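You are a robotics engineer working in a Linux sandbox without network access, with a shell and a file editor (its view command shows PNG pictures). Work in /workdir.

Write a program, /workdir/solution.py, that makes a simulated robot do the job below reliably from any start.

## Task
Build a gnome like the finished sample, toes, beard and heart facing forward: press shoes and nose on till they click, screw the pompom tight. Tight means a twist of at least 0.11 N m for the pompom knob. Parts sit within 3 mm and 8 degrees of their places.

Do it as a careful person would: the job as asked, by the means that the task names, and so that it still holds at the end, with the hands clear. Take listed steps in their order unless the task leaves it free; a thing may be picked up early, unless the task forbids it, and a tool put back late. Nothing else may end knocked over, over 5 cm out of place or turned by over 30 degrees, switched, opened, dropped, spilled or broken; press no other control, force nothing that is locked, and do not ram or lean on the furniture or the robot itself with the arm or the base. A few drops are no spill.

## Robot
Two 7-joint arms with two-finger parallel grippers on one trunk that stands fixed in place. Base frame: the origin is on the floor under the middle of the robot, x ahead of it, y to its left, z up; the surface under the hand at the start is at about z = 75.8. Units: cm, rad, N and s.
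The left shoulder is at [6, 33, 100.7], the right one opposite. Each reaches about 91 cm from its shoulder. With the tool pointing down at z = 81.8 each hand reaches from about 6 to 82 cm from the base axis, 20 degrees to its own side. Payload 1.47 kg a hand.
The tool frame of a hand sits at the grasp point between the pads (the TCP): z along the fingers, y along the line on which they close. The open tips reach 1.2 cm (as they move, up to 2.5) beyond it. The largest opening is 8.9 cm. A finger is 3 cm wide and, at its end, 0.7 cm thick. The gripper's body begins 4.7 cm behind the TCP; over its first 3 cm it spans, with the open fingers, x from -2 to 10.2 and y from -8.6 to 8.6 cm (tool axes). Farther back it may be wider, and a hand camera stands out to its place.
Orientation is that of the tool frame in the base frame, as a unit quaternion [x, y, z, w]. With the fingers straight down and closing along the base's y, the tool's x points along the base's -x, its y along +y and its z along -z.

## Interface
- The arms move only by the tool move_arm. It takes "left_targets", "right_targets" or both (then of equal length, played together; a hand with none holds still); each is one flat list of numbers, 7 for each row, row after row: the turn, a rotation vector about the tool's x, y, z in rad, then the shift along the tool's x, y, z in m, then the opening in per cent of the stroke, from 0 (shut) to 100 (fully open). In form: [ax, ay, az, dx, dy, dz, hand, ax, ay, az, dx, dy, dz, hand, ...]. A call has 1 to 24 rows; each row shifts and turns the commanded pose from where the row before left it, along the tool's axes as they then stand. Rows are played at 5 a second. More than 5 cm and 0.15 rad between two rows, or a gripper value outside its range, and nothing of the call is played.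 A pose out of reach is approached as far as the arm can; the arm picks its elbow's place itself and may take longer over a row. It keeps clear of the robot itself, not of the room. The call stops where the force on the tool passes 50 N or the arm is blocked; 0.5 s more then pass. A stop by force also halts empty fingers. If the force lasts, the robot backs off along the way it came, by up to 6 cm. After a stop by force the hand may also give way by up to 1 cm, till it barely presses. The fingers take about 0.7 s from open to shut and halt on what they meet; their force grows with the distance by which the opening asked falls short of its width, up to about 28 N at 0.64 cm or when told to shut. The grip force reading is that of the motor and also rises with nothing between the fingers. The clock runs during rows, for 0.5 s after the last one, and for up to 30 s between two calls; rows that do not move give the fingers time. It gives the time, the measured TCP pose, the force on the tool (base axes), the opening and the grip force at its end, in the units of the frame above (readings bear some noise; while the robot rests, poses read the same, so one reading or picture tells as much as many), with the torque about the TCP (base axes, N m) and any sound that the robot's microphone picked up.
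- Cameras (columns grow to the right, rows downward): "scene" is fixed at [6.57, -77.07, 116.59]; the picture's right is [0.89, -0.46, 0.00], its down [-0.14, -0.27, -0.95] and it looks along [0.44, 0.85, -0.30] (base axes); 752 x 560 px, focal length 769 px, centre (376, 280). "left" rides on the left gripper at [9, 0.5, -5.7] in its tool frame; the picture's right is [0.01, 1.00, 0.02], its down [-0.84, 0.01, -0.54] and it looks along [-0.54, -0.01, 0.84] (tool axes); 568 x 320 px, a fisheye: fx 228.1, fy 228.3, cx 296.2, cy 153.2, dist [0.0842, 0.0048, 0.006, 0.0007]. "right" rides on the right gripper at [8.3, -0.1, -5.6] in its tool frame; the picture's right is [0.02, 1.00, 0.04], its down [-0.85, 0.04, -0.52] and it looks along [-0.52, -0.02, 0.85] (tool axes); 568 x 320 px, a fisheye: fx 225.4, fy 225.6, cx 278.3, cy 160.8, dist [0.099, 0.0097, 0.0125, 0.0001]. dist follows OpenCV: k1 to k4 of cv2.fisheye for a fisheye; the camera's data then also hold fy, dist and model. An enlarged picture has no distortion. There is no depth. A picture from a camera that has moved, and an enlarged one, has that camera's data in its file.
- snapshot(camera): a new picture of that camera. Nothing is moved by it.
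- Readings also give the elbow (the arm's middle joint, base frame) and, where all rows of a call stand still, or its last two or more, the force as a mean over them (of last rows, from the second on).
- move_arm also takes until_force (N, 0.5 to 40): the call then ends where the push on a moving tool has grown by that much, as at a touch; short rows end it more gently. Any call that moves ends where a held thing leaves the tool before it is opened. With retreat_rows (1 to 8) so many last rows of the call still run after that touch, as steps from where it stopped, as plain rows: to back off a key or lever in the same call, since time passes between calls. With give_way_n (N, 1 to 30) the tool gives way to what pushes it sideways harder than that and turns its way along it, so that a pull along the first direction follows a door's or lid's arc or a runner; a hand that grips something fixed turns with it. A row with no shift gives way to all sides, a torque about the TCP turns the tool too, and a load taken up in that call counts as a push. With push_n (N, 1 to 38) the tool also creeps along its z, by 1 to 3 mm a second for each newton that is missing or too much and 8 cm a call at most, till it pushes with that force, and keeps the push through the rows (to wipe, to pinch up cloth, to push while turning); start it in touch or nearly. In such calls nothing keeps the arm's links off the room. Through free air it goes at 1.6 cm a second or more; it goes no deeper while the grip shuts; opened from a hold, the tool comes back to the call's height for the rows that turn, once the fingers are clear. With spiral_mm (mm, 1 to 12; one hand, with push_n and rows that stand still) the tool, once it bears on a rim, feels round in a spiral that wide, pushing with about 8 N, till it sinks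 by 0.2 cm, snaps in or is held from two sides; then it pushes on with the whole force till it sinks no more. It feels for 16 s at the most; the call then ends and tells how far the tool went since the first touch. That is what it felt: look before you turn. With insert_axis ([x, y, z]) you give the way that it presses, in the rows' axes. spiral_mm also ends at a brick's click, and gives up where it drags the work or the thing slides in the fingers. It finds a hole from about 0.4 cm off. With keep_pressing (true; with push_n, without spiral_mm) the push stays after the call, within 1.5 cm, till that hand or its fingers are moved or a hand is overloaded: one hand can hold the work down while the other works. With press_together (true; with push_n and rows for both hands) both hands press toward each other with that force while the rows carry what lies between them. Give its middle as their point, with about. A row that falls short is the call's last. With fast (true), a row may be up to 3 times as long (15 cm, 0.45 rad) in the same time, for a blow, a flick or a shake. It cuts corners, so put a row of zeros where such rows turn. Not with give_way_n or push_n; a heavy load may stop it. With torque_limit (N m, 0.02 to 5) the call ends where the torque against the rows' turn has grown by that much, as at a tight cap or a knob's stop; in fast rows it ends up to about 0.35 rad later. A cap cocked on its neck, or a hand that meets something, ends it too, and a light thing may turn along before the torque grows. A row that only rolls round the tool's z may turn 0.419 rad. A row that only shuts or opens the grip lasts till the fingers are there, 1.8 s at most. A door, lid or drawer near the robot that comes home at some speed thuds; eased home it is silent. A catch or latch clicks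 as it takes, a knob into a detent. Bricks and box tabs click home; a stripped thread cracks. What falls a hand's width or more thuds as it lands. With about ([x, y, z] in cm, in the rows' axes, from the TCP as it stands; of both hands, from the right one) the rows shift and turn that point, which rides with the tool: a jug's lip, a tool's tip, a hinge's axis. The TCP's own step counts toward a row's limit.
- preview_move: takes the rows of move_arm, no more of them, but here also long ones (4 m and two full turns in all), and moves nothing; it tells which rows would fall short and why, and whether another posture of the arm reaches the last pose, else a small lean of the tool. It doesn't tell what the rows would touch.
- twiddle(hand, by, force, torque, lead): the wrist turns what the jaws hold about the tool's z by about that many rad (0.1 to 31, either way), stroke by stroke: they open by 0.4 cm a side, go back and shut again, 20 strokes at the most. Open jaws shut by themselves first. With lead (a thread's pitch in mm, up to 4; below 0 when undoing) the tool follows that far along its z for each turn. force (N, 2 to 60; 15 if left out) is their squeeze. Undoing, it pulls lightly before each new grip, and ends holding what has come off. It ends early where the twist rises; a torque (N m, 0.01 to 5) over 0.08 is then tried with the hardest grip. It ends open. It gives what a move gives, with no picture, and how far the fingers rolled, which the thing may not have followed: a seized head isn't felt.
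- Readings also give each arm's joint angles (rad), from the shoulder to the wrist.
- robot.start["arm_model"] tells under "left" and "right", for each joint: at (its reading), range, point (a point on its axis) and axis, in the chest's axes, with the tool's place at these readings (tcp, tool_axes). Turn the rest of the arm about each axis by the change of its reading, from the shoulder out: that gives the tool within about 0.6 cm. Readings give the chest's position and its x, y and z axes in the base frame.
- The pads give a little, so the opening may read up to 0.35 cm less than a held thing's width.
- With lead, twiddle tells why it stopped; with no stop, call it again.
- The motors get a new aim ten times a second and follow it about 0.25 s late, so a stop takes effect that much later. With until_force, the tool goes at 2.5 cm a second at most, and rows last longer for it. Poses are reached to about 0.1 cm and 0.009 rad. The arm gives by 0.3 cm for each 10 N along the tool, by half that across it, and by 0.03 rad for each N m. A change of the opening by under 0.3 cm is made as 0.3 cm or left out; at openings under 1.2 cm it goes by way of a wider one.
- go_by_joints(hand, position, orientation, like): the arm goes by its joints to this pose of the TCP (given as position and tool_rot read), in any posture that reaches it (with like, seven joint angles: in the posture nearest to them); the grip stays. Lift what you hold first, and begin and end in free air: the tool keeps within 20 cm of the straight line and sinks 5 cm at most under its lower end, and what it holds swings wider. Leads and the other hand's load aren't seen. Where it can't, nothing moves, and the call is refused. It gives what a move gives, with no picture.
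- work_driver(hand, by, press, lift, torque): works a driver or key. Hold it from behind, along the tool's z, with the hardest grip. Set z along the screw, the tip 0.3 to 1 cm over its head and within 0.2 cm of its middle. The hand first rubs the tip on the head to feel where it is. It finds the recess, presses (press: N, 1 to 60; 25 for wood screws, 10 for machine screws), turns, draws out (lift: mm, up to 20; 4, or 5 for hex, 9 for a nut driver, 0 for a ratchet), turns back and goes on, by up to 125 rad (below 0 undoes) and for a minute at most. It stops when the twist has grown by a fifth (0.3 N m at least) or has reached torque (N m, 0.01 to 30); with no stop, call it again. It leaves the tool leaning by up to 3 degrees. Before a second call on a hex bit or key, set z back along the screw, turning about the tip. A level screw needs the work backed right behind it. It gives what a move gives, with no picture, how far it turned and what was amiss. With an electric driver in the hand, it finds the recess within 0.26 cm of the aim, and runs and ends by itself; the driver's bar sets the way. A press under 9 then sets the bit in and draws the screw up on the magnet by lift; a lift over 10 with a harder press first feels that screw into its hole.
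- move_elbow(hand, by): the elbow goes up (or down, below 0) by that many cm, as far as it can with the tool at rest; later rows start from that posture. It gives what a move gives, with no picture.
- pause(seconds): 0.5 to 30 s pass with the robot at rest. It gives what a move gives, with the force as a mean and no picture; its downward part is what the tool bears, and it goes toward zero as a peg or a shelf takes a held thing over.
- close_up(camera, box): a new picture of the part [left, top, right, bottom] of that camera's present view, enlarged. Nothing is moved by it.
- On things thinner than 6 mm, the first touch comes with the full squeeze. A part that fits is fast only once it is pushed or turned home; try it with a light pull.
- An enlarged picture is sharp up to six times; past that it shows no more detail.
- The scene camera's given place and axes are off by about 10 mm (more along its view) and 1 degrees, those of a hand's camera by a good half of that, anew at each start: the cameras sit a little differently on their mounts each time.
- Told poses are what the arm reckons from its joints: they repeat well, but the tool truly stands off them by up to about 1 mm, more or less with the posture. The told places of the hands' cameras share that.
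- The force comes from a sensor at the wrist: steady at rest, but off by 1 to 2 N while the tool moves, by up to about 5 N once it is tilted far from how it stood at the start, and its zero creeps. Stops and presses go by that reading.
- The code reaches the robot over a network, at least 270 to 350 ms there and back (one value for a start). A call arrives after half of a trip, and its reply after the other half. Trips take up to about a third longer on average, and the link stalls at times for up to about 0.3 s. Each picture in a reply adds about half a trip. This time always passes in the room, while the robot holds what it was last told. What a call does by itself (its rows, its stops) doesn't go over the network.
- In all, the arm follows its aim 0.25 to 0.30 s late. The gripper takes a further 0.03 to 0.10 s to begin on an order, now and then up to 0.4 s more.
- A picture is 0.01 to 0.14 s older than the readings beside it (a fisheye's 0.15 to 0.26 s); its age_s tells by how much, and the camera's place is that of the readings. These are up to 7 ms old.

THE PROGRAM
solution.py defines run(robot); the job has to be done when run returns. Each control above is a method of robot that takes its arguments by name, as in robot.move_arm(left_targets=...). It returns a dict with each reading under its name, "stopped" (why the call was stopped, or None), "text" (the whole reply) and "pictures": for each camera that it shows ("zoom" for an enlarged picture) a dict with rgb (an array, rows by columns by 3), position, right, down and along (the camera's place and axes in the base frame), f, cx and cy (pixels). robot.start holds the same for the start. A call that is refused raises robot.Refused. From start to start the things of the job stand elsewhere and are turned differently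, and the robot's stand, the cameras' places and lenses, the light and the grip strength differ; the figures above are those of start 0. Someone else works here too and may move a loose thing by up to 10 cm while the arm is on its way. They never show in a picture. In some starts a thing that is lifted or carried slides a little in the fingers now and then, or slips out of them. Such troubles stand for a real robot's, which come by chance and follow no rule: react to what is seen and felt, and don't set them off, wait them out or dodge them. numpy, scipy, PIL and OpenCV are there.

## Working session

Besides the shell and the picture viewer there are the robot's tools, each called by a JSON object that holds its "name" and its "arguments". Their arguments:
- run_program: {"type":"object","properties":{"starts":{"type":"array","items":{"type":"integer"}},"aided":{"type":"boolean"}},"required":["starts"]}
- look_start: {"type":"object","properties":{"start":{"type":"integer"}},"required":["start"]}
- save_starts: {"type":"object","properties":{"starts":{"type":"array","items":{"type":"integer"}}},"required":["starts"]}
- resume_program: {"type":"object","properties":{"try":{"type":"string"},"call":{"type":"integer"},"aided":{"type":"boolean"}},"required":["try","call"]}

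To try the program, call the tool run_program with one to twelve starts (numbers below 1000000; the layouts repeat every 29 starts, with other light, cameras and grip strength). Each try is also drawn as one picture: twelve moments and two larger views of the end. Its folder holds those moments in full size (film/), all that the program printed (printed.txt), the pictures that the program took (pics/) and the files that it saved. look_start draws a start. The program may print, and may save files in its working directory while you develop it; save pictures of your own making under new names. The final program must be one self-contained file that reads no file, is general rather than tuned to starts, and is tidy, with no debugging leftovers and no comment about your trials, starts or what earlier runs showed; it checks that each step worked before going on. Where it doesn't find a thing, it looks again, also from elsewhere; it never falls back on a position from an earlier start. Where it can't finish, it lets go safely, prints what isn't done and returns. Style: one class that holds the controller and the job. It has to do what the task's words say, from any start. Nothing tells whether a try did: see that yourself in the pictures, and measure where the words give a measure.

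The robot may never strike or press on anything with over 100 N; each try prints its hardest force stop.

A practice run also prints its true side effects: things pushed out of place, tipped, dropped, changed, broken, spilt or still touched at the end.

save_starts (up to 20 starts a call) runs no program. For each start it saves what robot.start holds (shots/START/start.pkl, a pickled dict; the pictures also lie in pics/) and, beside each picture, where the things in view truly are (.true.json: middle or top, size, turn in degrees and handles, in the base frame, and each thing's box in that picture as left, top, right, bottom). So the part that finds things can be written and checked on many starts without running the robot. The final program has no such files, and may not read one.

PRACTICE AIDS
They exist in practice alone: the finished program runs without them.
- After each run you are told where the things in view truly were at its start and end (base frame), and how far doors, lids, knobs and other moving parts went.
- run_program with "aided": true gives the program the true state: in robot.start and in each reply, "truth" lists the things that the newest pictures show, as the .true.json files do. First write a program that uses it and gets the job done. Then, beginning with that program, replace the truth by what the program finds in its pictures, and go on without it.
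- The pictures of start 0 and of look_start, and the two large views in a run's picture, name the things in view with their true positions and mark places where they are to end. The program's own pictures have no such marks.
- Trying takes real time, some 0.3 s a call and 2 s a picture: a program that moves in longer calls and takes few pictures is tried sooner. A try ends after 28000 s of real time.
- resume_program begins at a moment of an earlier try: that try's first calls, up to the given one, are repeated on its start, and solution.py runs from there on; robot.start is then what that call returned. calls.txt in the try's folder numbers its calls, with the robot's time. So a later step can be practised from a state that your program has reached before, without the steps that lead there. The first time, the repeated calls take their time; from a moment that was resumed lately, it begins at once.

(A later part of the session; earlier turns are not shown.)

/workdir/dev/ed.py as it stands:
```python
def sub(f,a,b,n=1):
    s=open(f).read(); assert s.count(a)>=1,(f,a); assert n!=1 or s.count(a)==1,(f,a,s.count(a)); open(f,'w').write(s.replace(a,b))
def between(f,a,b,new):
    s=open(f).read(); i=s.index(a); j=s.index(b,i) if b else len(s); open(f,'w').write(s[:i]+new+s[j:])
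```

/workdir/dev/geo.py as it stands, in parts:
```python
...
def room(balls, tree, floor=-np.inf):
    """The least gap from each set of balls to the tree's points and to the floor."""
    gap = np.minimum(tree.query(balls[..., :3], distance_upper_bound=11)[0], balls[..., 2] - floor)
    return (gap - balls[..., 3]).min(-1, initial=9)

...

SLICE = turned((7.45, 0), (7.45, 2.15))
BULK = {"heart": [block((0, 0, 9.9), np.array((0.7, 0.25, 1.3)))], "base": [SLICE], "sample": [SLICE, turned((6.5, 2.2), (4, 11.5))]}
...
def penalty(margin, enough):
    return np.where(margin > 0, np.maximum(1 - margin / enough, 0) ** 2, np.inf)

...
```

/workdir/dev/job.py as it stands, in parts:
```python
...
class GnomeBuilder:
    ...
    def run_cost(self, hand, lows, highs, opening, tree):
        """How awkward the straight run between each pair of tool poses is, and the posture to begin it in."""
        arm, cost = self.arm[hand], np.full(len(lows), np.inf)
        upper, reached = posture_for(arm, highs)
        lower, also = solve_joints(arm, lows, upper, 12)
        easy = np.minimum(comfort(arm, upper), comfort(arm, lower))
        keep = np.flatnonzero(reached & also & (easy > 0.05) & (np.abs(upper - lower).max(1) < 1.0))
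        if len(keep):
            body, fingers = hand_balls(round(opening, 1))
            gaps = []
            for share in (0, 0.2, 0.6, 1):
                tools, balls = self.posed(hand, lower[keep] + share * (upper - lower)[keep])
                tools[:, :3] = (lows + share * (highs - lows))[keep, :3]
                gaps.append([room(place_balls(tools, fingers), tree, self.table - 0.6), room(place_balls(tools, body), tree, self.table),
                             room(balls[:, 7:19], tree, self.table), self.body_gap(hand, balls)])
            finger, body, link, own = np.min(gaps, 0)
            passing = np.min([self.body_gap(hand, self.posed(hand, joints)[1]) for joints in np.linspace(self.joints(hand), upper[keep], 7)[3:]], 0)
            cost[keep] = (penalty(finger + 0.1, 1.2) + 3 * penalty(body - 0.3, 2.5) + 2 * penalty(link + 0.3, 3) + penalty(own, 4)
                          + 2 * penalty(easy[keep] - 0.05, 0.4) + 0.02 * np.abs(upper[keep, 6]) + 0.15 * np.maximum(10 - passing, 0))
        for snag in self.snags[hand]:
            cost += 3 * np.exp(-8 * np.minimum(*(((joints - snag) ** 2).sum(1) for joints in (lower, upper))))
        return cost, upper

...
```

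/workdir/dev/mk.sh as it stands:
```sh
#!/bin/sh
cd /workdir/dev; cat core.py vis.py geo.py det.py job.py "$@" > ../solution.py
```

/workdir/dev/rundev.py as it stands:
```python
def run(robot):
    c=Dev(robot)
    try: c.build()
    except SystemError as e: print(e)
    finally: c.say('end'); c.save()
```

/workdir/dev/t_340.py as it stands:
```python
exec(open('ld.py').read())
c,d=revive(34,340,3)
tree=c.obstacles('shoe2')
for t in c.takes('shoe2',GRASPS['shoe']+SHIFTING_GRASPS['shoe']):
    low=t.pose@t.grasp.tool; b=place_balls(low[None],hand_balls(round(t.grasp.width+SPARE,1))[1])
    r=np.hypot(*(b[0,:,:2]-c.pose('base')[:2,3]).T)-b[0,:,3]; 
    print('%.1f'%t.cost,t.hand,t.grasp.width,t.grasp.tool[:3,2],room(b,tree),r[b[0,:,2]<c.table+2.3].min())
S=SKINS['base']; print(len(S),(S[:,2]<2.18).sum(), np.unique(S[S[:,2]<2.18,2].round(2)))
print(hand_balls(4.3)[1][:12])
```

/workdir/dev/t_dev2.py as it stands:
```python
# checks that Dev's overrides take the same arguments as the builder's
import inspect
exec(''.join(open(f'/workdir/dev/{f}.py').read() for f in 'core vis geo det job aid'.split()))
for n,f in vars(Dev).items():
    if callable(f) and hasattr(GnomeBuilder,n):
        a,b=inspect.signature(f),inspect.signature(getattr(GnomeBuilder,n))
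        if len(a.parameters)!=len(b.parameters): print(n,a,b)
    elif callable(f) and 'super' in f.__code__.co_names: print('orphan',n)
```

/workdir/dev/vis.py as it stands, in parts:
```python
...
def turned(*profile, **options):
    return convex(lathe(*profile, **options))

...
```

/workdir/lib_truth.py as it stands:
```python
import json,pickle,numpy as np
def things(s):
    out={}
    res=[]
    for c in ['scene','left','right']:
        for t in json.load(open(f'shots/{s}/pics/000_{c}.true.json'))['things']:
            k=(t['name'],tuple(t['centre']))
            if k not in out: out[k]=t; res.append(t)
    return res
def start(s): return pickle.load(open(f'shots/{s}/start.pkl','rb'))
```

```bash
cd /workdir/dev; python - <<'E'
from ed import *
f='job.py'
sub(f,'tree, self.table - 0.6), room(','tree, self.table - 0.8), room(')
sub(f,'penalty(finger + 0.1, 1.2)','penalty(finger - 0.1, 1.0)')
sub('geo.py','SLICE = turned((7.45, 0), (7.45, 2.15))','SLICE = turned((7.2, 0), (7.2, 2.15))')
E
OMP_NUM_THREADS=1 python t_340.py | head -4; cat mock.py | head -60; (OMP_NUM_THREADS=1 python mock.py $(seq 0 2 28) > m0.txt 2>&1 &) ; OMP_NUM_THREADS=1 timeout 560 python mock.py $(seq 1 2 27) > m1.txt 2>&1; cut -c1-200 m0.txt m1.txt | tail -40
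```

```text
1510 1416 [0.   0.27 0.54 0.81 1.08 1.34 1.61 1.88 2.15]
[[-1.17 -2.48 -1.12  0.33]
 [-1.17 -2.48 -0.59  0.33]
 [-1.17 -2.48 -0.07  0.33]
import sys,os; sys.path.insert(0,'/workdir')
exec(compile(''.join(open(f'/workdir/dev/{f}.py').read() for f in 'core vis geo det job aid'.split()),'/workdir/solution.py','exec'))
os.chdir('/workdir')
from lib_truth import things,start
class Robot:
    class Refused(Exception): pass
    def __init__(s,n):
        s.start=start(n); s.st=dict(s.start,left_grasp_force=25,right_grasp_force=25); s.arm={h:read_arm(s.start,h) for h in HANDS}; s.cmd={}; s.stop={h:0 for h in HANDS}; s.n=0
        for h in HANDS: s.put(h,forward(s.arm[h],np.array(s.st[h+'_joint angles']))[0][0],s.st[h+'_joint angles'])
    def put(s,h,pose,like):
        s.cmd[h]=pose; q=solve_joints(s.arm[h],pose[None],[like],8)[0][0]; p=forward(s.arm[h],q)[0][0]
        s.st={**s.st,h+'_joint angles':q,h+'_position':p[:3,3],h+'_tool_rot':Rotation.from_matrix(p[:3,:3]).as_quat(),'stopped':None}
        return s.st
    def go_by_joints(s,hand,position,like,orientation): s.n+=1; return s.put(hand,frame(position,Rotation.from_quat(orientation).as_matrix()),like)
    def move_arm(s,**a):
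        h='left' if 'left_targets' in a else 'right'; s.n+=1
        for r in np.reshape(a[h+'_targets'],(-1,7)):
            s.cmd[h]=s.cmd[h]@frame(r[3:6]*100,turn(r[:3]))
            if abs(r[2])>.1: s.put(h,s.cmd[h],s.st[h+'_joint angles'])
        s.put(h,s.cmd[h],s.st[h+'_joint angles']); s.st[h+'_grip_width']=max(r[6]*FULL/100,s.stop[h])
        if 'torque_limit' in a:
            s.turns=getattr(s,'turns',0)+1
            if s.turns>1: s.st['stopped']='torque'; s.st[h+'_ft_torque']=np.array([0,0,.3])
        return s.st
class Mock(GnomeBuilder):
    o=''
    def survey(c):
        P=truth_poses(things(c.s)); z=c.table=c.floor=P['base'][2,3]; cl=[]
        for h in HANDS: c.park(h)
        for n,p in P.items():
            if kind(n) in SHAPES and n in c.missing(): c.attach(n,None,p)
        if 'sign' in P: cl+=[carry(P['sign'],skin([block((0,0,2),np.array((1.1,4.5,2)))]))]
        if 'stand' in P: cl+=[carry(P['stand'],skin([block((0,0,.7),np.array((4,6.5,.7)))]))]
        c.clutter=np.vstack(cl); c.bench=ConvexHull([c.pose(n)[:2,3] for n in c.others('sample','stand',*c.missing())]).equations; c.attach('stand',None,P['beard']); c.clutter=np.vstack([c.clutter,outskirts(c.spots(2)[:,:2],z)])
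        c.done|=set(c.missing())-{'sample'}
        if os.environ.get('TOUR'):
            c.floor=z+25
            for h in HANDS: c.edge[h]=np.clip(P['beard'][0,3]+8,52,80); c.fix[h]=np.eye(4); c.tour(h,0)
            c.floor=z
    def look(c,*a): return View(0,np.eye(4),0,0)
    def watch(c,h,n,p,hd,*a):
        super().watch(h,n,p,hd,*a); e=p.mean(0)-(c.tool(h)@c.mount[h])[:3,3]
        if os.environ.get('W'): c.o+=' (%d %d)'%(min(abs((np.degrees(np.arctan2(e[1],e[0]))-w+180)%360-180) for w in hd),-np.degrees(np.arcsin(unit(e)[2])))
    def picture(c,*a): pass
    def refine(c,name,*a,**k): return Fit(c.pose(name),0,1,9)
    def grasp(c,name,take):
        c.robot.stop[take.hand]=take.grasp.width; c.o+=' %s:%s%.1f'%(name[:3],take.hand[0],take.cost); super().grasp(name,take)
    def lay_back(c,hold): c.down=1; super().lay_back(hold); c.down=0
    def bring(c,name,give): super().bring(name,give); c.o+='>%.1f'%give.cost
    def let_go(c,h,way): super().let_go(h,way); c.robot.stop[h]=0
    def steady(c,h,**k): r=super().steady(h,**k); c.o+=' steady' if r else ' UNSTEADY'; return r
    def set_down(c,name,takes): c.o+=' ['; c.down=1; super().set_down(name,takes); c.down=0; c.o+=']'
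    down=0
    def push_home(c,n,h): super().push_home(n,h); c.o+=' P%.0f'%np.degrees(np.arcsin(-c.pose(n)[:3,2]@c.aim[h][:3,0]))
    def insert(c,n,g):
        if n=='nose' or n[:2]=='sh': c.o+=' t%.0f'%np.degrees(np.arcsin(-g.grasp.tool[2,0]))
        if os.environ.get('MOVE') and n not in c.__dict__.setdefault('mv',set()): c.mv.add(n); raise Moved('m')
        super().insert(n,g)
    def put_away(c,n,w):
        super().put_away(n,w); c.o+='B' if np.linalg.norm((c.pose(n)-c.taken[n])[:3,3])<.5 else 'N'
```

```bash
cd /workdir/dev; sleep 200; ps aux | grep mock.py | head -3 | cut -c1-150; cut -c1-220 m0.txt m1.txt; sed -n '60,100p' mock.py
```

```text
agent    10381  0.0  0.0   4320  2620 ?        S    00:29   0:00 grep mock.py
        super().put_away(n,w); c.o+='B' if np.linalg.norm((c.pose(n)-c.taken[n])[:3,3])<.5 else 'N'
    def clear_to(c,h,g): r=super().clear_to(h,g); c.o+='' if r else "'"; return r
    def feed(c,h,goal,limit,step=.2,depth=0):
        ax=unit((goal-c.aim[h])[:3,3]); d=np.linalg.norm((goal-c.aim[h])[:3,3])
        d=d-.6 if c.down else min(d,c.height(c.load(h)[0])) if c.load(h) else .6*(limit<36)
        c.move(h,shifted(c.aim[h],d*ax)); c.clicks+=limit==36; return limit
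if __name__=='__main__':
  for s in map(int,sys.argv[1:]):
    c=Mock(Robot(s)); c.s=s; t=time.time(); print=lambda *a:setattr(c,'o',c.o+' <%s>'%a)
    c.build()
    if os.environ.get('REDO'): c.o+=' REDO'; c.done-={'beard'}; c.build(); c.done-={'heart'}; c.build()
    sys.stdout.write(f'{s}{c.o} {c.robot.n} calls {time.time()-t:.0f}s\n'.replace(' <the gnome is built>',''))
```

```bash
cd /workdir/dev; (OMP_NUM_THREADS=1 python -u mock.py 1 3 5 7 9 11 13 > m1.txt 2>&1 &) ; OMP_NUM_THREADS=1 timeout 570 python -u mock.py 15 17 19 21 23 25 27 > m2.txt 2>&1; cut -c1-230 m0.txt m1.txt m2.txt
```

```text
0 sho:r0.4>1.0 t21 P21 sho:l0.6>1.5 t21 P21 bod:r0.0>0.1 bea:r0.3>0.8 nos:l0.0>0.0 t-0 P0 [>-0.4]B bea:l0.0>0.0' hea:l0.3>1.0'' hat:l0.0>1.0 pom:r0.0>0.0 steady 454 calls 66s
2 sho:l2.7'>3.3 t21 P21 [ sho:l1.1>2.7] sho:r0.8>1.4 t21 P21 bod:r0.0>0.2 bea:l0.3>1.3 nos:r0.1>0.0 t-0 P0 [>-0.1]B bea:l0.0>0.1' hea:r0.3>1.5' hat:r0.5>1.1 pom:r0.0>0.0 steady 485 calls 64s
4 sho:l1.2>2.9 t-7'' P-14 sho:l2.5>3.6 t21 P21 bod:r0.0>0.1 bea:l0.3>2.0 nos:r0.0>0.0 t-0 P0 [>0.6]B bea:l0.2>0.7' hea:r0.2>1.1' hat:r0.0>1.0 pom:r0.0>0.0 steady 455 calls 48s
6 sho:r1.0>2.4 t-7'' P-14 sho:r0.6>1.7 t21 P21 bod:r0.0>0.1 bea:r0.3>1.0 nos:l0.0>0.0 t-0' P0 [>0.4]B bea:r0.2>0.2' hea:r0.3>1.0' hat:r0.5>1.2 pom:l0.3>0.5 steady 460 calls 57s
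8 sho:r2.5>4.4 t-14'' P-14 sho:r0.7>1.2 t21 P21 bod:r0.0>0.2 bea:l0.3>1.1 nos:r0.0>0.0 t-0 P0 [>-0.1]B bea:l0.1>0.2' [ hea:r1.3'>2.9] hea:r0.3>1.5' hat:r0.5>1.1 pom:r0.5>0.5 steady 471 calls 35s
10 [ sho:r0.6>1.3] sho:r0.4>1.1 t21'' P21 [ sho:r2.0>3.5] sho:r0.4>1.8 t14'' P14 bod:r0.0>0.2 [ nos:l0.0>0.1] bea:l0.3>0.8 nos:r0.0>0.0 t-0 P0 [>0.9]B bea:r0.2>0.3' [ hea:r0.3>1.5] hea:l0.1>1.7' [ bas:l0.3>0.3] [ hat:r0.0>1.0] hat
12 sho:l0.2>1.4 t14'''' P14 sho:r0.4>1.2 t21'' P21 bod:r0.0>0.1 bea:r0.3>0.8 nos:l0.0>0.0 t-0 P0 [>-0.3]B bea:l0.0>0.1' hea:r0.2>1.0' hat:r0.0>1.0 pom:l0.0>0.0 steady 438 calls 48s
14 sho:r0.4>1.0 t21 P21 sho:r0.4>1.0 t21 P21 bod:r0.0>0.2 bea:r0.3>0.9 nos:l0.0>0.0 t-0 P0 [>-0.1]B bea:l0.0>0.1' hea:r1.4>2.7' hat:r0.0>1.0 pom:l0.5>0.5 steady 452 calls 50s
16 sho:r1.3>1.9 t21 P21 [ sho:l1.5'>2.4] sho:r0.4>1.0 t21 P21 bod:r0.0>0.1 bea:l1.1>1.9 nos:r0.0>0.0 t-0 P-0 [>0.4]B bea:r0.0>0.1' hea:r1.4>2.1' hat:r0.1>1.0 pom:r0.0>0.0 steady 486 calls 64s
18 sho:l0.4>1.0 t21 P21 sho:l0.4'>1.0 t21 P21 bod:r0.1>0.2 bea:l0.3>0.8 nos:r0.0>0.0 t-0 P-0 [>-0.1]B bea:l0.0>0.2' hea:r0.3>1.1' hat:l0.0>1.0 pom:r1.6>1.6 steady 460 calls 48s
20 [ sho:l0.8>2.5] sho:l0.2>2.0 t14'' P14 sho:l0.4>1.3 t21 P21 bod:l0.0>0.2 bea:r0.5>1.2 nos:l0.0>0.0 t-0 P-0 [>-0.3]B bea:l0.0>0.1' [ hea:l0.7>1.4] hea:l0.3>1.0' hat:r0.0>1.0 pom:r0.0>0.0 steady 481 calls 68s
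22 sho:r0.4'>1.0 t21 P21 sho:r0.4>1.7 t14'' P14 bod:r0.0>0.1 [ nos:l0.0>-0.3] bea:l0.3>1.1 nos:r0.0>0.0 t-0'' P0 [>-0.3]B bea:l0.1>0.2' hea:r0.2>1.5' hat:r0.5>1.1 pom:r0.3>0.4 steady 475 calls 41s
24 sho:r1.1>1.7 t21 P21 sho:r0.2>1.6 t14'' P14 bod:r0.0>0.1 bea:l0.2>1.0 nos:r0.5>0.0 t12 P0 [>0.2]B bea:r0.3>0.3' hea:r0.2>1.0' hat:r0.0>1.0 pom:r0.0>0.0 steady 440 calls 42s
26 sho:r0.5>1.1 t21 P21 sho:r1.1>2.5 t14'' P14 bod:r0.0>0.1 bea:l0.3>1.0 nos:r0.0>0.0 t-0 P0 [>-0.1]B bea:r0.0>0.1' hea:l0.1>1.7' hat:r0.0>1.0 pom:r0.0>0.0 steady 463 calls 62s
28 sho:l0.5>1.0 t21 P21 sho:r0.4>1.0 t21 P21 bod:r0.0>0.1 bea:r1.1>2.4 nos:l0.5>0.0 t12'' P12 [>0.3]B bea:l0.2>0.2' hea:l1.3>2.6' hat:l0.0>1.0 pom:r0.0>0.0 steady 450 calls 84s
1 sho:r1.2>2.5 t-7'' P-14 sho:r0.4>1.0 t21 P21 bod:r0.0>0.1 bea:r0.3>0.8 nos:l0.0>0.0 t-0'' P-0 [>-0.1]B bea:l0.0>0.1' hea:l1.0>2.6' hat:r0.0>1.0 pom:l0.0>0.0 steady 463 calls 82s
3 sho:r0.4>1.0 t21 P21 sho:r0.4>1.0 t21 P21 bod:r0.0>0.2 bea:r0.3>0.8 nos:l0.0>0.0 t-0 P0 [>-0.3]B bea:l0.2>0.2' hea:r1.4>2.2' hat:r0.0>1.0 pom:r0.0>0.0 steady 425 calls 66s
5 sho:l0.4>1.1 t21 P21 sho:r0.4>1.0 t21 P21 bod:r0.0>0.2 bea:l0.2>0.7 nos:r0.0>0.0 t-0 P-0 [>-0.1]B bea:l0.0>0.1' hea:l0.3>1.5' hat:r0.0>1.0 pom:r0.0>0.0 steady 458 calls 49s
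7 sho:r0.7>2.0 t-7'' P-14 sho:l0.4>1.0 t21 P21 bod:r0.0>0.1 bea:l0.3>0.9 nos:r0.0>0.0 t-0 P0 [>-0.0]B bea:l0.2>0.2' hea:l0.3>1.5' hat:r0.0>1.0 pom:r0.0>0.0 steady 442 calls 51s
9 sho:l0.4>1.0 t21 P21 sho:l0.4>1.0 t21 P21 bod:r0.0>0.2 bea:r0.5>2.5 nos:l0.5>0.0 t12'' P12 [>-0.1]B bea:l0.1>0.1' hea:l4.2'>5.4' hat:r0.0>1.0 pom:r0.7>0.7 steady 467 calls 53s
11 sho:l0.4>1.0 t21 P21 sho:r0.7>2.5 t-7'''' P-14 bod:r0.0>0.1 bea:l0.3>1.0 nos:r0.0>0.0 t-0 P0 [>0.1]B bea:l0.2>0.3' [ hea:r0.3>0.6] hea:r0.3>1.0' hat:r0.5>1.1 pom:r0.0>0.2 steady 465 calls 34s
13 [ sho:r0.7>1.5] sho:r0.4>1.0 t21 P21 sho:r0.4>1.0 t21 P21 bod:r0.4>0.6 bea:l0.4>4.8 nos:r0.5'>0.0 t12'' P12 [>-0.3]B bea:l0.1>0.2' [ hea:r0.3>2.0] hea:l0.3>1.5' hat:r0.0>1.0' pom:r0.0>0.0 steady 512 calls 45s
15 sho:l0.4>1.0 t21 P21 sho:l0.9'>2.3 t14'''' P14 bod:r0.0>0.2 bea:r0.3>0.9 nos:l0.0>0.0 t-0 P0 [>-0.2]B bea:l0.2>0.2'' hea:l0.3>1.0' hat:r0.0>1.0 pom:l0.0>0.0 steady 435 calls 85s
17 sho:r1.4'>2.0 t21 P21 sho:r1.1>1.7 t21 P21 bod:r0.0>0.1 bea:r0.3>1.6 nos:l0.0>0.0 t-0 P-0 [>0.3]B bea:r0.0>0.1' hea:r0.2>1.5' hat:r0.0>1.0 pom:l0.0>0.0 steady 447 calls 56s
19 sho:l0.7>2.0 t-7'' P-14 sho:r0.5>1.1 t21 P21 bod:r0.0>0.2 bea:l0.2>1.0 nos:r0.5>0.0 t12 P0 [>0.4]B bea:r0.0>0.1' hea:r1.2>2.0' hat:r0.2>1.1 pom:r0.0>0.0 steady 442 calls 68s
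21 sho:l0.5>1.1 t21 P21 sho:l1.0>2.8 t-7'' P-14 bod:r0.0>0.1 bea:l0.3>0.9 nos:r0.1>0.0 t-0 P-0 [>-0.3]B bea:r0.0>0.1' hea:r0.4>1.4' hat:r0.0>1.0 pom:r0.0>0.0 steady 424 calls 59s
23 sho:r2.8>4.1 t-7'' P-14 sho:l0.7>2.4 t-7'' P-14 bod:r0.0>0.1 bea:l0.3>1.2 nos:r0.0>0.0 t-0 P-0 [>0.0]B bea:r0.2>0.3' hea:r0.2'>1.0' hat:r0.0>1.0 pom:l0.0>0.0 steady 419 calls 43s
25 sho:r0.5>1.0 t21 P21 sho:r0.4>1.0 t21 P21 bod:r0.0>0.1 bea:r0.3>1.2 nos:l0.0>0.0 t-0'' P0 [>0.2]B bea:l0.0>0.1' [ hea:r0.3>0.9] hea:r0.3>1.2' hat:r0.0>1.0 pom:r0.0>0.1 steady 469 calls 66s
27 sho:l0.6>1.2 t21 P21 sho:r0.4>1.0 t21 P21 bod:r0.0>0.1 bea:r0.4>0.9 nos:l0.0>0.0 t-0 P-0 [>0.5]B bea:r0.0>0.1' hea:r0.8>1.6' hat:l0.0>1.0 pom:l0.5>0.5 steady 454 calls 42s
```

```bash
cd /workdir/dev; grep '^10 ' m0.txt | cut -c200-
./mk.sh aid.py rundev.py; OMP_NUM_THREADS=1 python t_dev2.py | tail -3
```

```text
s:l0.3>0.3] [ hat:r0.0>1.0] hat:l0.5>1.2' [ pom:r0.0>-0.3] pom:l0.0>0.0 steady 584 calls 78s
feed (self, hand, goal, *a) (self, hand, goal, limit, step=0.2, depth=inf)
```

{"name": "run_program", "arguments": {"starts": [382,383,384,385,387,388,389,390,391,393], "aided": true}}

```text
start 382: the program ran to its end; ended at 2066 s after 1395 calls; force stops 0; side effects: none; picture: runs/038_start382/film.png
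truly, at the start (base frame, cm): log slice base middle [53.3, -4.3, 87.0], turned -84.0 degrees; gnome body middle [43.0, -11.4, 79.5], turned 174.0 degrees; gnome beard middle [54.2, 24.2, 82.2], turned -75.0 degrees; gnome hat middle [52.3, -27.5, 80.7], turned -158.0 degrees; heart pick middle [42.6, 15.1, 76.8], turned 131.0 degrees; gnome shoe middle [58.6, 11.5, 77.3], turned -76.0 degrees; gnome shoe middle [42.7, -29.3, 77.3], turned -14.0 degrees; gnome nose middle [46.6, -39.7, 77.3], turned -179.0 degrees; pompom knob middle [40.7, 1.5, 77.6], turned -161.0 degrees; sample sign middle [39.5, 30.7, 78.2], turned -84.0 degrees; finished sample gnome middle [50.5, 38.3, 87.8], turned -93.0 degrees; drying stand middle [54.6, 21.7, 80.3], turned -82.0 degrees; pliers middle [65.3, 26.6, 77.3], turned 108.0 degrees; loose rose head middle [70.5, -23.3, 78.4], turned -63.0 degrees; hot glue stick middle [68.1, 12.1, 77.1], turned 94.0 degrees; small wooden heart middle [68.2, -2.2, 77.1], turned 55.0 degrees
truly, at the end (base frame, cm): log slice base middle [53.7, -3.9, 87.0], turned -81.0 degrees; gnome body middle [53.7, -3.8, 81.7], turned -12.0 degrees; gnome beard middle [53.2, -3.9, 84.2], turned -83.0 degrees; gnome hat middle [53.7, -3.8, 92.0], turned -43.0 degrees; heart pick middle [53.8, -9.3, 82.8], turned 98.0 degrees; gnome shoe middle [48.9, -6.6, 79.5], turned -80.0 degrees; gnome shoe middle [48.3, -2.6, 79.5], turned -83.0 degrees; gnome nose middle [49.7, -4.3, 86.5], turned 97.0 degrees; pompom knob middle [53.8, -3.8, 97.8], turned -166.0 degrees; finished sample gnome middle [50.5, 38.3, 87.8], turned -93.0 degrees; sample sign middle [39.5, 30.7, 78.2], turned -84.0 degrees; heat tool switch middle [52.8, 58.5, 81.8], slid to -0.0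 (shut 0.0, open 1.3); craft heat tool middle [50.7, 56.3, 78.9], turned -133.0 degrees
truly, parts that move: heat tool switch slides from 0 (shut) to 13 (open) mm: -0 at the start, -0 to -0 on the way, -0 at the end
shoe2: missed the shoe
heart: the heart does not go on
the gnome is built

start 383: the program ran to its end; ended at 2352 s after 1625 calls; force stops 0; side effects: none; picture: runs/038_start383/film.png
truly, at the start (base frame, cm): log slice base middle [44.8, -19.9, 87.3], turned -78.0 degrees; gnome body middle [47.8, -40.6, 79.9], turned -143.0 degrees; gnome beard middle [48.8, 8.5, 82.5], turned -109.0 degrees; gnome hat middle [32.3, -32.7, 81.0], turned 60.0 degrees; heart pick middle [48.0, -6.2, 77.2], turned -121.0 degrees; gnome shoe middle [39.5, 8.3, 77.6], turned 63.0 degrees; gnome shoe middle [32.5, -46.0, 77.6], turned -29.0 degrees; gnome nose middle [34.8, 3.5, 77.6], turned 62.0 degrees; pompom knob middle [33.4, -26.9, 77.9], turned 85.0 degrees; drying stand middle [48.0, 6.2, 80.7], turned -109.0 degrees; pliers middle [60.8, 7.3, 77.6], turned 78.0 degrees; small wooden heart middle [65.8, -15.2, 77.5], turned 51.0 degrees; finished sample gnome middle [51.5, 22.1, 88.1], turned -81.0 degrees; loose rose head middle [59.3, -38.1, 78.8], turned -124.0 degrees; hot glue stick middle [70.9, -11.8, 77.4], turned 52.0 degrees; hot glue stick middle [72.1, -6.8, 77.4], turned 54.0 degrees
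truly, at the end (base frame, cm): log slice base middle [45.1, -19.7, 87.3], turned -78.0 degrees; gnome body middle [45.3, -19.6, 82.1], turned -105.0 degrees; gnome beard middle [44.7, -19.7, 84.5], turned -80.0 degrees; gnome hat middle [45.3, -19.7, 92.4], turned -5.0 degrees; heart pick middle [45.2, -25.2, 83.1], turned -81.0 degrees; gnome shoe middle [40.5, -22.6, 79.8], turned -79.0 degrees; gnome shoe middle [39.7, -18.8, 79.8], turned -75.0 degrees; gnome nose middle [41.3, -20.3, 86.9], turned -80.0 degrees; pompom knob middle [45.2, -19.6, 98.1], turned 39.0 degrees; heat tool switch middle [51.2, 53.7, 82.1], slid to -0.0 (shut 0.0, open 1.3); sample sign middle [38.4, 27.1, 78.6], turned -97.0 degrees; craft heat tool middle [53.3, 51.6, 79.3], turned -45.0 degrees; finished sample gnome middle [51.5, 22.1, 88.1], turned -81.0 degrees
truly, parts that move: heat tool switch slides from 0 (shut) to 13 (open) mm: -0 at the start, -0 to -0 on the way, -0 at the end
shoe1: the shoe slipped out
heart: the heart does not go on
heart: the heart does not go on
the gnome is built

start 384: the program ran to its end; ended at 1354 s after 813 calls; force stops 0; side effects: none; picture: runs/038_start384/film.png
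truly, at the start (base frame, cm): log slice base middle [51.3, 3.8, 87.3], turned -94.0 degrees; gnome body middle [43.0, -15.7, 79.9], turned 105.0 degrees; gnome beard middle [48.0, 25.9, 82.6], turned -108.0 degrees; gnome hat middle [56.8, -22.9, 81.0], turned 172.0 degrees; heart pick middle [36.7, 19.4, 77.2], turned 169.0 degrees; gnome shoe middle [50.9, -12.1, 77.7], turned -64.0 degrees; gnome shoe middle [34.7, 30.4, 77.7], turned 25.0 degrees; gnome nose middle [56.8, -11.1, 77.6], turned 85.0 degrees; pompom knob middle [39.2, 0.1, 78.0], turned -48.0 degrees; drying stand middle [47.3, 23.5, 80.7], turned -108.0 degrees; finished sample gnome middle [46.8, 45.2, 88.1], turned -67.0 degrees; sample sign middle [31.9, 44.7, 78.6], turned -60.0 degrees; small wooden heart middle [64.1, 11.2, 77.5], turned 45.0 degrees; loose rose head middle [68.8, -9.7, 78.8], turned -97.0 degrees; loose rose head middle [71.6, 0.5, 78.8], turned -26.0 degrees; loose rose head middle [68.5, -18.6, 78.8], turned -93.0 degrees
truly, at the end (base frame, cm): log slice base middle [51.2, 3.8, 87.3], turned -95.0 degrees; gnome body middle [51.4, 3.9, 82.1], turned 39.0 degrees; gnome beard middle [50.8, 4.0, 84.6], turned -97.0 degrees; gnome hat middle [51.3, 4.0, 92.4], turned -104.0 degrees; heart pick middle [49.7, -1.4, 83.2], turned 87.0 degrees; gnome shoe middle [45.9, 2.4, 79.9], turned -95.0 degrees; gnome shoe middle [46.3, 6.4, 79.9], turned -95.0 degrees; gnome nose middle [47.3, 4.4, 86.9], turned -97.0 degrees; pompom knob middle [51.3, 3.9, 98.2], turned -98.0 degrees; sample sign middle [31.9, 44.7, 78.6], turned -60.0 degrees; finished sample gnome middle [46.8, 45.2, 88.1], turned -67.0 degrees; heat tool switch middle [37.9, 70.6, 82.1], slid to 0.0 (shut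 0.0, open 1.3); craft heat tool middle [39.2, 67.9, 79.3], turned -65.0 degrees; drying stand middle [47.3, 23.4, 80.7], turned -108.0 degrees
truly, parts that move: heat tool switch slides from 0 (shut) to 13 (open) mm: 0 at the start, 0 to 0 on the way, 0 at the end
the gnome is built

start 385: the program ran to its end; ended at 3108 s after 1895 calls; force stops 0; side effects: none; picture: runs/038_start385/film.png
truly, at the start (base frame, cm): log slice base middle [64.4, -5.0, 85.8], turned -117.0 degrees; gnome body middle [59.0, -25.7, 78.4], turned 103.0 degrees; gnome beard middle [72.7, 15.3, 81.0], turned -109.0 degrees; gnome hat middle [50.5, -30.7, 79.5], turned 90.0 degrees; heart pick middle [60.6, 14.6, 75.7], turned -176.0 degrees; gnome shoe middle [53.4, -23.3, 76.1], turned -55.0 degrees; gnome shoe middle [52.4, -10.4, 76.1], turned 14.0 degrees; gnome nose middle [56.3, -39.9, 76.1], turned 59.0 degrees; pompom knob middle [57.6, -16.5, 76.5], turned -40.0 degrees; sample sign middle [64.2, 26.6, 77.1], turned -78.0 degrees; drying stand middle [72.4, 12.9, 79.2], turned -101.0 degrees; finished sample gnome middle [75.9, 32.9, 86.6], turned -104.0 degrees
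truly, at the end (base frame, cm): log slice base middle [63.7, -5.4, 85.8], turned -91.0 degrees; gnome body middle [63.8, -5.3, 80.6], turned 83.0 degrees; gnome beard middle [63.3, -5.0, 83.0], turned -121.0 degrees; gnome hat middle [63.8, -5.3, 90.9], turned 168.0 degrees; heart pick middle [62.7, -11.2, 81.7], turned 78.0 degrees; gnome shoe middle [58.6, -3.3, 78.3], turned -91.0 degrees; gnome shoe middle [58.6, -7.3, 78.3], turned -90.0 degrees; gnome nose middle [60.3, -3.2, 85.4], turned -121.0 degrees; pompom knob middle [63.8, -5.3, 96.6], turned -102.0 degrees
truly, parts that move: heat tool switch slides from 0 (shut) to 13 (open) mm: -0 at the start, -0 to -0 on the way, -0 at the end
beard: the heart is not where it was
the right hand gets no sight of the heart
heart: cannot find: heart
heart: cannot find: heart
not done: heart

start 387: the program ran to its end; ended at 1976 s after 1215 calls; force stops 0; side effects: none; picture: runs/038_start387/film.png
truly, at the start (base frame, cm): log slice base middle [67.7, 6.3, 87.3], turned 12.0 degrees; gnome body middle [63.5, -25.7, 79.9], turned -126.0 degrees; gnome beard middle [66.7, 24.2, 82.6], turned -102.0 degrees; gnome hat middle [68.7, -14.2, 81.0], turned -21.0 degrees; heart pick middle [53.3, -7.5, 77.2], turned 66.0 degrees; gnome shoe middle [57.0, -13.4, 77.7], turned -33.0 degrees; gnome shoe middle [77.1, -11.9, 77.7], turned 30.0 degrees; gnome nose middle [54.4, 26.1, 77.6], turned -81.0 degrees; pompom knob middle [71.9, -19.4, 78.0], turned 141.0 degrees; sample sign middle [49.1, 38.0, 78.6], turned -83.0 degrees; drying stand middle [66.9, 21.7, 80.7], turned -89.0 degrees; finished sample gnome middle [59.6, 43.9, 88.1], turned -67.0 degrees; pliers middle [75.2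, 31.0, 77.7], turned 100.0 degrees
truly, at the end (base frame, cm): log slice base middle [64.2, 6.3, 87.3], turned 11.0 degrees; gnome body middle [64.0, 6.4, 82.1], turned -160.0 degrees; gnome beard middle [64.1, 5.8, 84.6], turned 10.0 degrees; gnome hat middle [64.1, 6.4, 92.4], turned -66.0 degrees; heart pick middle [69.8, 6.3, 83.2], turned 13.0 degrees; gnome shoe middle [63.0, 0.9, 79.9], turned 10.0 degrees; gnome shoe middle [67.0, 1.7, 79.9], turned 12.0 degrees; gnome nose middle [64.7, 2.4, 86.9], turned -170.0 degrees; pompom knob middle [64.0, 6.4, 98.2], turned 154.0 degrees; sample sign middle [49.1, 38.0, 78.6], turned -83.0 degrees; finished sample gnome middle [59.6, 43.9, 88.1], turned -67.0 degrees
truly, parts that move: heat tool switch slides from 0 (shut) to 13 (open) mm: -0 at the start, -0 to -0 on the way, -0 at the end
not done: heart

start 388: the program ran to its end; ended at 1502 s after 917 calls; force stops 0; side effects: none; picture: runs/038_start388/film.png
truly, at the start (base frame, cm): log slice base middle [67.9, -11.4, 87.6], turned 180.0 degrees; gnome body middle [48.7, -33.6, 80.2], turned -94.0 degrees; gnome beard middle [77.2, 8.5, 82.8], turned -107.0 degrees; gnome hat middle [58.3, -47.0, 81.3], turned 121.0 degrees; heart pick middle [58.7, 9.9, 77.5], turned 177.0 degrees; gnome shoe middle [55.8, -12.1, 77.9], turned -155.0 degrees; gnome shoe middle [56.6, -2.9, 77.9], turned 35.0 degrees; gnome nose middle [58.9, -21.7, 77.9], turned -80.0 degrees; pompom knob middle [64.3, 4.8, 78.3], turned -64.0 degrees; sample sign middle [64.5, 30.3, 78.9], turned -109.0 degrees; finished sample gnome middle [79.5, 26.1, 88.4], turned -94.0 degrees
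truly, at the end (base frame, cm): log slice base middle [67.9, -11.3, 87.6], turned 179.0 degrees; gnome body middle [68.0, -11.4, 82.4], turned 70.0 degrees; gnome beard middle [68.1, -10.9, 84.8], turned 179.0 degrees; gnome hat middle [68.0, -11.4, 92.7], turned 150.0 degrees; heart pick middle [62.3, -10.5, 83.5], turned 180.0 degrees; gnome shoe middle [70.1, -6.2, 80.1], turned 179.0 degrees; gnome shoe middle [66.1, -6.2, 80.1], turned 179.0 degrees; gnome nose middle [68.1, -7.4, 87.2], turned -1.0 degrees; pompom knob middle [68.0, -11.4, 98.5], turned -94.0 degrees
truly, parts that move: heat tool switch slides from 0 (shut) to 13 (open) mm: -0 at the start, -0 to -0 on the way, -0 at the end
the gnome is built

start 389: the program ran to its end; ended at 1851 s after 1202 calls; force stops 0; side effects: none; picture: runs/038_start389/film.png
truly, at the start (base frame, cm): log slice base middle [56.0, -4.2, 86.2], turned 98.0 degrees; gnome body middle [54.3, -33.4, 78.8], turned 150.0 degrees; gnome beard middle [52.1, 18.4, 81.4], turned -64.0 degrees; gnome hat middle [64.8, -39.0, 79.9], turned -8.0 degrees; heart pick middle [43.7, 14.9, 76.1], turned -5.0 degrees; gnome shoe middle [40.9, 0.7, 76.6], turned 13.0 degrees; gnome shoe middle [58.7, -18.2, 76.6], turned -95.0 degrees; gnome nose middle [37.8, 11.1, 76.5], turned -102.0 degrees; pompom knob middle [52.8, -15.6, 76.9], turned -30.0 degrees; drying stand middle [53.3, 16.2, 79.6], turned -64.0 degrees; finished sample gnome middle [47.3, 32.5, 87.0], turned -74.0 degrees; sample sign middle [37.1, 27.8, 77.5], turned -58.0 degrees; pliers middle [63.4, 22.0, 76.6], turned 103.0 degrees; hot glue stick middle [71.2, 11.7, 76.3], turned 111.0 degrees; loose rose head middle [73.2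, -22.8, 77.7], turned -70.0 degrees; small wooden heart middle [68.6, -4.2, 76.4], turned 49.0 degrees
truly, at the end (base frame, cm): log slice base middle [57.3, -3.2, 86.2], turned 84.0 degrees; gnome body middle [57.2, -3.3, 81.0], turned -162.0 degrees; gnome beard middle [57.7, -3.5, 83.4], turned 72.0 degrees; gnome hat middle [57.1, -3.3, 91.3], turned 77.0 degrees; heart pick middle [58.9, 2.3, 82.1], turned 86.0 degrees; gnome shoe middle [62.2, -5.8, 78.8], turned 84.0 degrees; gnome shoe middle [62.5, -1.8, 78.8], turned 84.0 degrees; gnome nose middle [61.0, -4.6, 85.8], turned -108.0 degrees; pompom knob middle [57.1, -3.3, 97.1], turned -55.0 degrees; finished sample gnome middle [47.3, 32.5, 87.0], turned -74.0 degrees; heat tool switch middle [46.6, 59.3, 81.0], slid to -0.0 (shut 0.0, open 1.3); sample sign middle [37.1, 27.8, 77.5], turned -58.0 degrees; craft heat tool middle [45.1, 56.8, 78.2], turned -120.0 degrees
truly, parts that move: heat tool switch slides from 0 (shut) to 13 (open) mm: -0 at the start, -0 to -0 on the way, -0 at the end
body: the body slipped out
body: missed the body
not done: beard

start 390: the program ran to its end; ended at 1792 s after 1061 calls; force stops 0; side effects: none; picture: runs/038_start390/film.png
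truly, at the start (base frame, cm): log slice base middle [60.2, 0.6, 86.1], turned -94.0 degrees; gnome body middle [71.1, 4.5, 78.7], turned -88.0 degrees; gnome beard middle [69.6, 24.3, 81.4], turned -98.0 degrees; gnome hat middle [67.8, -25.8, 79.8], turned 91.0 degrees; heart pick middle [62.8, -17.9, 76.0], turned 89.0 degrees; gnome shoe middle [73.7, -4.3, 76.5], turned 110.0 degrees; gnome shoe middle [53.0, -23.1, 76.5], turned -133.0 degrees; gnome nose middle [55.7, 17.5, 76.4], turned 167.0 degrees; pompom knob middle [59.1, -23.0, 76.8], turned -79.0 degrees; loose rose head middle [77.9, -27.8, 77.6], turned -148.0 degrees; spare floral wire middle [75.6, -45.5, 75.8]; loose rose head middle [78.4, -18.0, 77.6], turned -94.0 degrees; drying stand middle [69.4, 21.8, 79.5], turned -98.0 degrees; loose rose head middle [85.1, -34.4, 77.6], turned 179.0 degrees; sample sign middle [58.4, 39.9, 77.4], turned -91.0 degrees; teal burlap roll middle [92.3, -42.0, 83.2], turned 86.0 degrees
truly, at the end (base frame, cm): log slice base middle [60.1, 0.5, 86.1], turned -90.0 degrees; gnome body middle [60.3, 0.6, 80.9], turned -57.0 degrees; gnome beard middle [59.7, 0.5, 83.4], turned -89.0 degrees; gnome hat middle [60.2, 0.6, 91.2], turned -164.0 degrees; heart pick middle [59.1, -4.9, 82.0], turned 90.0 degrees; gnome shoe middle [55.0, -1.4, 78.7], turned -90.0 degrees; gnome shoe middle [55.0, 2.6, 78.7], turned -93.0 degrees; gnome nose middle [56.2, 0.5, 85.7], turned -89.0 degrees; pompom knob middle [60.3, 0.6, 97.0], turned -82.0 degrees; sample sign middle [58.4, 39.9, 77.4], turned -91.0 degrees
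truly, parts that move: heat tool switch slides from 0 (shut) to 13 (open) mm: -0 at the start, -0 to -0 on the way, -0 at the end
shoe1: missed the shoe
the gnome is built

start 391: the program ran to its end; ended at 1476 s after 928 calls; force stops 0; side effects: none; picture: runs/038_start391/film.png
truly, at the start (base frame, cm): log slice base middle [46.1, -14.2, 86.6], turned -106.0 degrees; gnome body middle [36.4, -42.4, 79.1], turned -87.0 degrees; gnome beard middle [55.4, 9.1, 81.8], turned -77.0 degrees; gnome hat middle [43.9, -26.9, 80.3], turned 168.0 degrees; heart pick middle [46.0, 1.3, 76.4], turned 43.0 degrees; gnome shoe middle [37.6, -6.2, 76.9], turned 137.0 degrees; gnome shoe middle [45.1, 13.2, 76.9], turned -95.0 degrees; gnome nose middle [35.0, -11.5, 76.9], turned 7.0 degrees; pompom knob middle [37.7, -23.9, 77.2], turned -153.0 degrees; drying stand middle [56.0, 6.7, 79.9], turned -77.0 degrees; finished sample gnome middle [57.0, 25.4, 87.4], turned -115.0 degrees; sample sign middle [44.5, 24.9, 77.8], turned -70.0 degrees; loose rose head middle [65.3, -30.6, 78.0], turned -122.0 degrees; loose rose head middle [57.6, -39.4, 78.0], turned 54.0 degrees; small wooden heart middle [67.5, -14.9, 76.7], turned 44.0 degrees; hot glue stick middle [68.6, -9.3, 76.7], turned 83.0 degrees
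truly, at the end (base frame, cm): log slice base middle [46.0, -14.3, 86.6], turned -104.0 degrees; gnome body middle [46.2, -14.3, 81.3], turned -99.0 degrees; gnome beard middle [45.6, -14.1, 83.8], turned -104.0 degrees; gnome hat middle [46.1, -14.2, 91.6], turned -104.0 degrees; heart pick middle [43.8, -19.5, 82.4], turned -106.0 degrees; gnome shoe middle [41.6, -11.0, 79.1], turned -104.0 degrees; gnome shoe middle [40.6, -14.9, 79.1], turned -104.0 degrees; gnome nose middle [42.2, -13.2, 86.1], turned 76.0 degrees; pompom knob middle [46.2, -14.2, 97.4], turned 150.0 degrees; sample sign middle [44.5, 24.9, 77.8], turned -70.0 degrees; spare floral wire middle [47.6, -58.9, 76.1]; loose rose head middle [57.6, -39.4, 78.0], turned 54.0 degrees; finished sample gnome middle [57.0, 25.4, 87.4], turned -115.0 degrees
truly, parts that move: heat tool switch slides from 0 (shut) to 13 (open) mm: 0 at the start, 0 to 0 on the way, 0 at the end
body: the hat is not where it was
the gnome is built

start 393: the program ran to its end; ended at 1389 s after 864 calls; force stops 0; side effects: none; picture: runs/038_start393/film.png
truly, at the start (base frame, cm): log slice base middle [47.9, 3.0, 87.1], turned -105.0 degrees; gnome body middle [52.4, -15.5, 79.6], turned 115.0 degrees; gnome beard middle [42.6, 27.4, 82.3], turned -94.0 degrees; gnome hat middle [36.5, -26.2, 80.7], turned -51.0 degrees; heart pick middle [31.4, 6.9, 76.9], turned -124.0 degrees; gnome shoe middle [30.2, 22.0, 77.4], turned -71.0 degrees; gnome shoe middle [35.1, 27.9, 77.4], turned 10.0 degrees; gnome nose middle [39.1, -16.1, 77.3], turned 12.0 degrees; pompom knob middle [51.7, -28.3, 77.7], turned -86.0 degrees; drying stand middle [42.6, 24.9, 80.4], turned -94.0 degrees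; finished sample gnome middle [46.7, 46.0, 87.8], turned -80.0 degrees; sample sign middle [37.0, 38.3, 78.3], turned -46.0 degrees; loose rose head middle [62.5, -16.1, 78.5], turned 80.0 degrees; pliers middle [63.8, 34.0, 77.4], turned 116.0 degrees; loose rose head middle [66.4, -3.3, 78.5], turned -24.0 degrees; hot glue stick middle [67.1, 19.4, 77.2], turned 115.0 degrees
truly, at the end (base frame, cm): log slice base middle [47.9, 2.8, 87.1], turned -103.0 degrees; gnome body middle [48.0, 2.9, 81.8], turned -17.0 degrees; gnome beard middle [47.5, 3.0, 84.3], turned -101.0 degrees; gnome hat middle [48.0, 2.9, 92.1], turned 28.0 degrees; heart pick middle [45.7, -2.1, 82.9], turned -103.0 degrees; gnome shoe middle [43.4, 6.0, 79.6], turned -102.0 degrees; gnome shoe middle [42.5, 2.1, 79.6], turned -102.0 degrees; gnome nose middle [44.1, 3.7, 86.6], turned 79.0 degrees; pompom knob middle [48.0, 2.9, 97.9], turned -56.0 degrees; finished sample gnome middle [46.7, 46.0, 87.8], turned -80.0 degrees; sample sign middle [37.0, 38.3, 78.3], turned -46.0 degrees; drying stand middle [42.6, 24.9, 80.4], turned -94.0 degrees; spare floral wire middle [54.7, -39.0, 76.5]
truly, parts that move: heat tool switch slides from 0 (shut) to 13 (open) mm: 0 at the start, 0 to 0 on the way, 0 at the end
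the gnome is built
```

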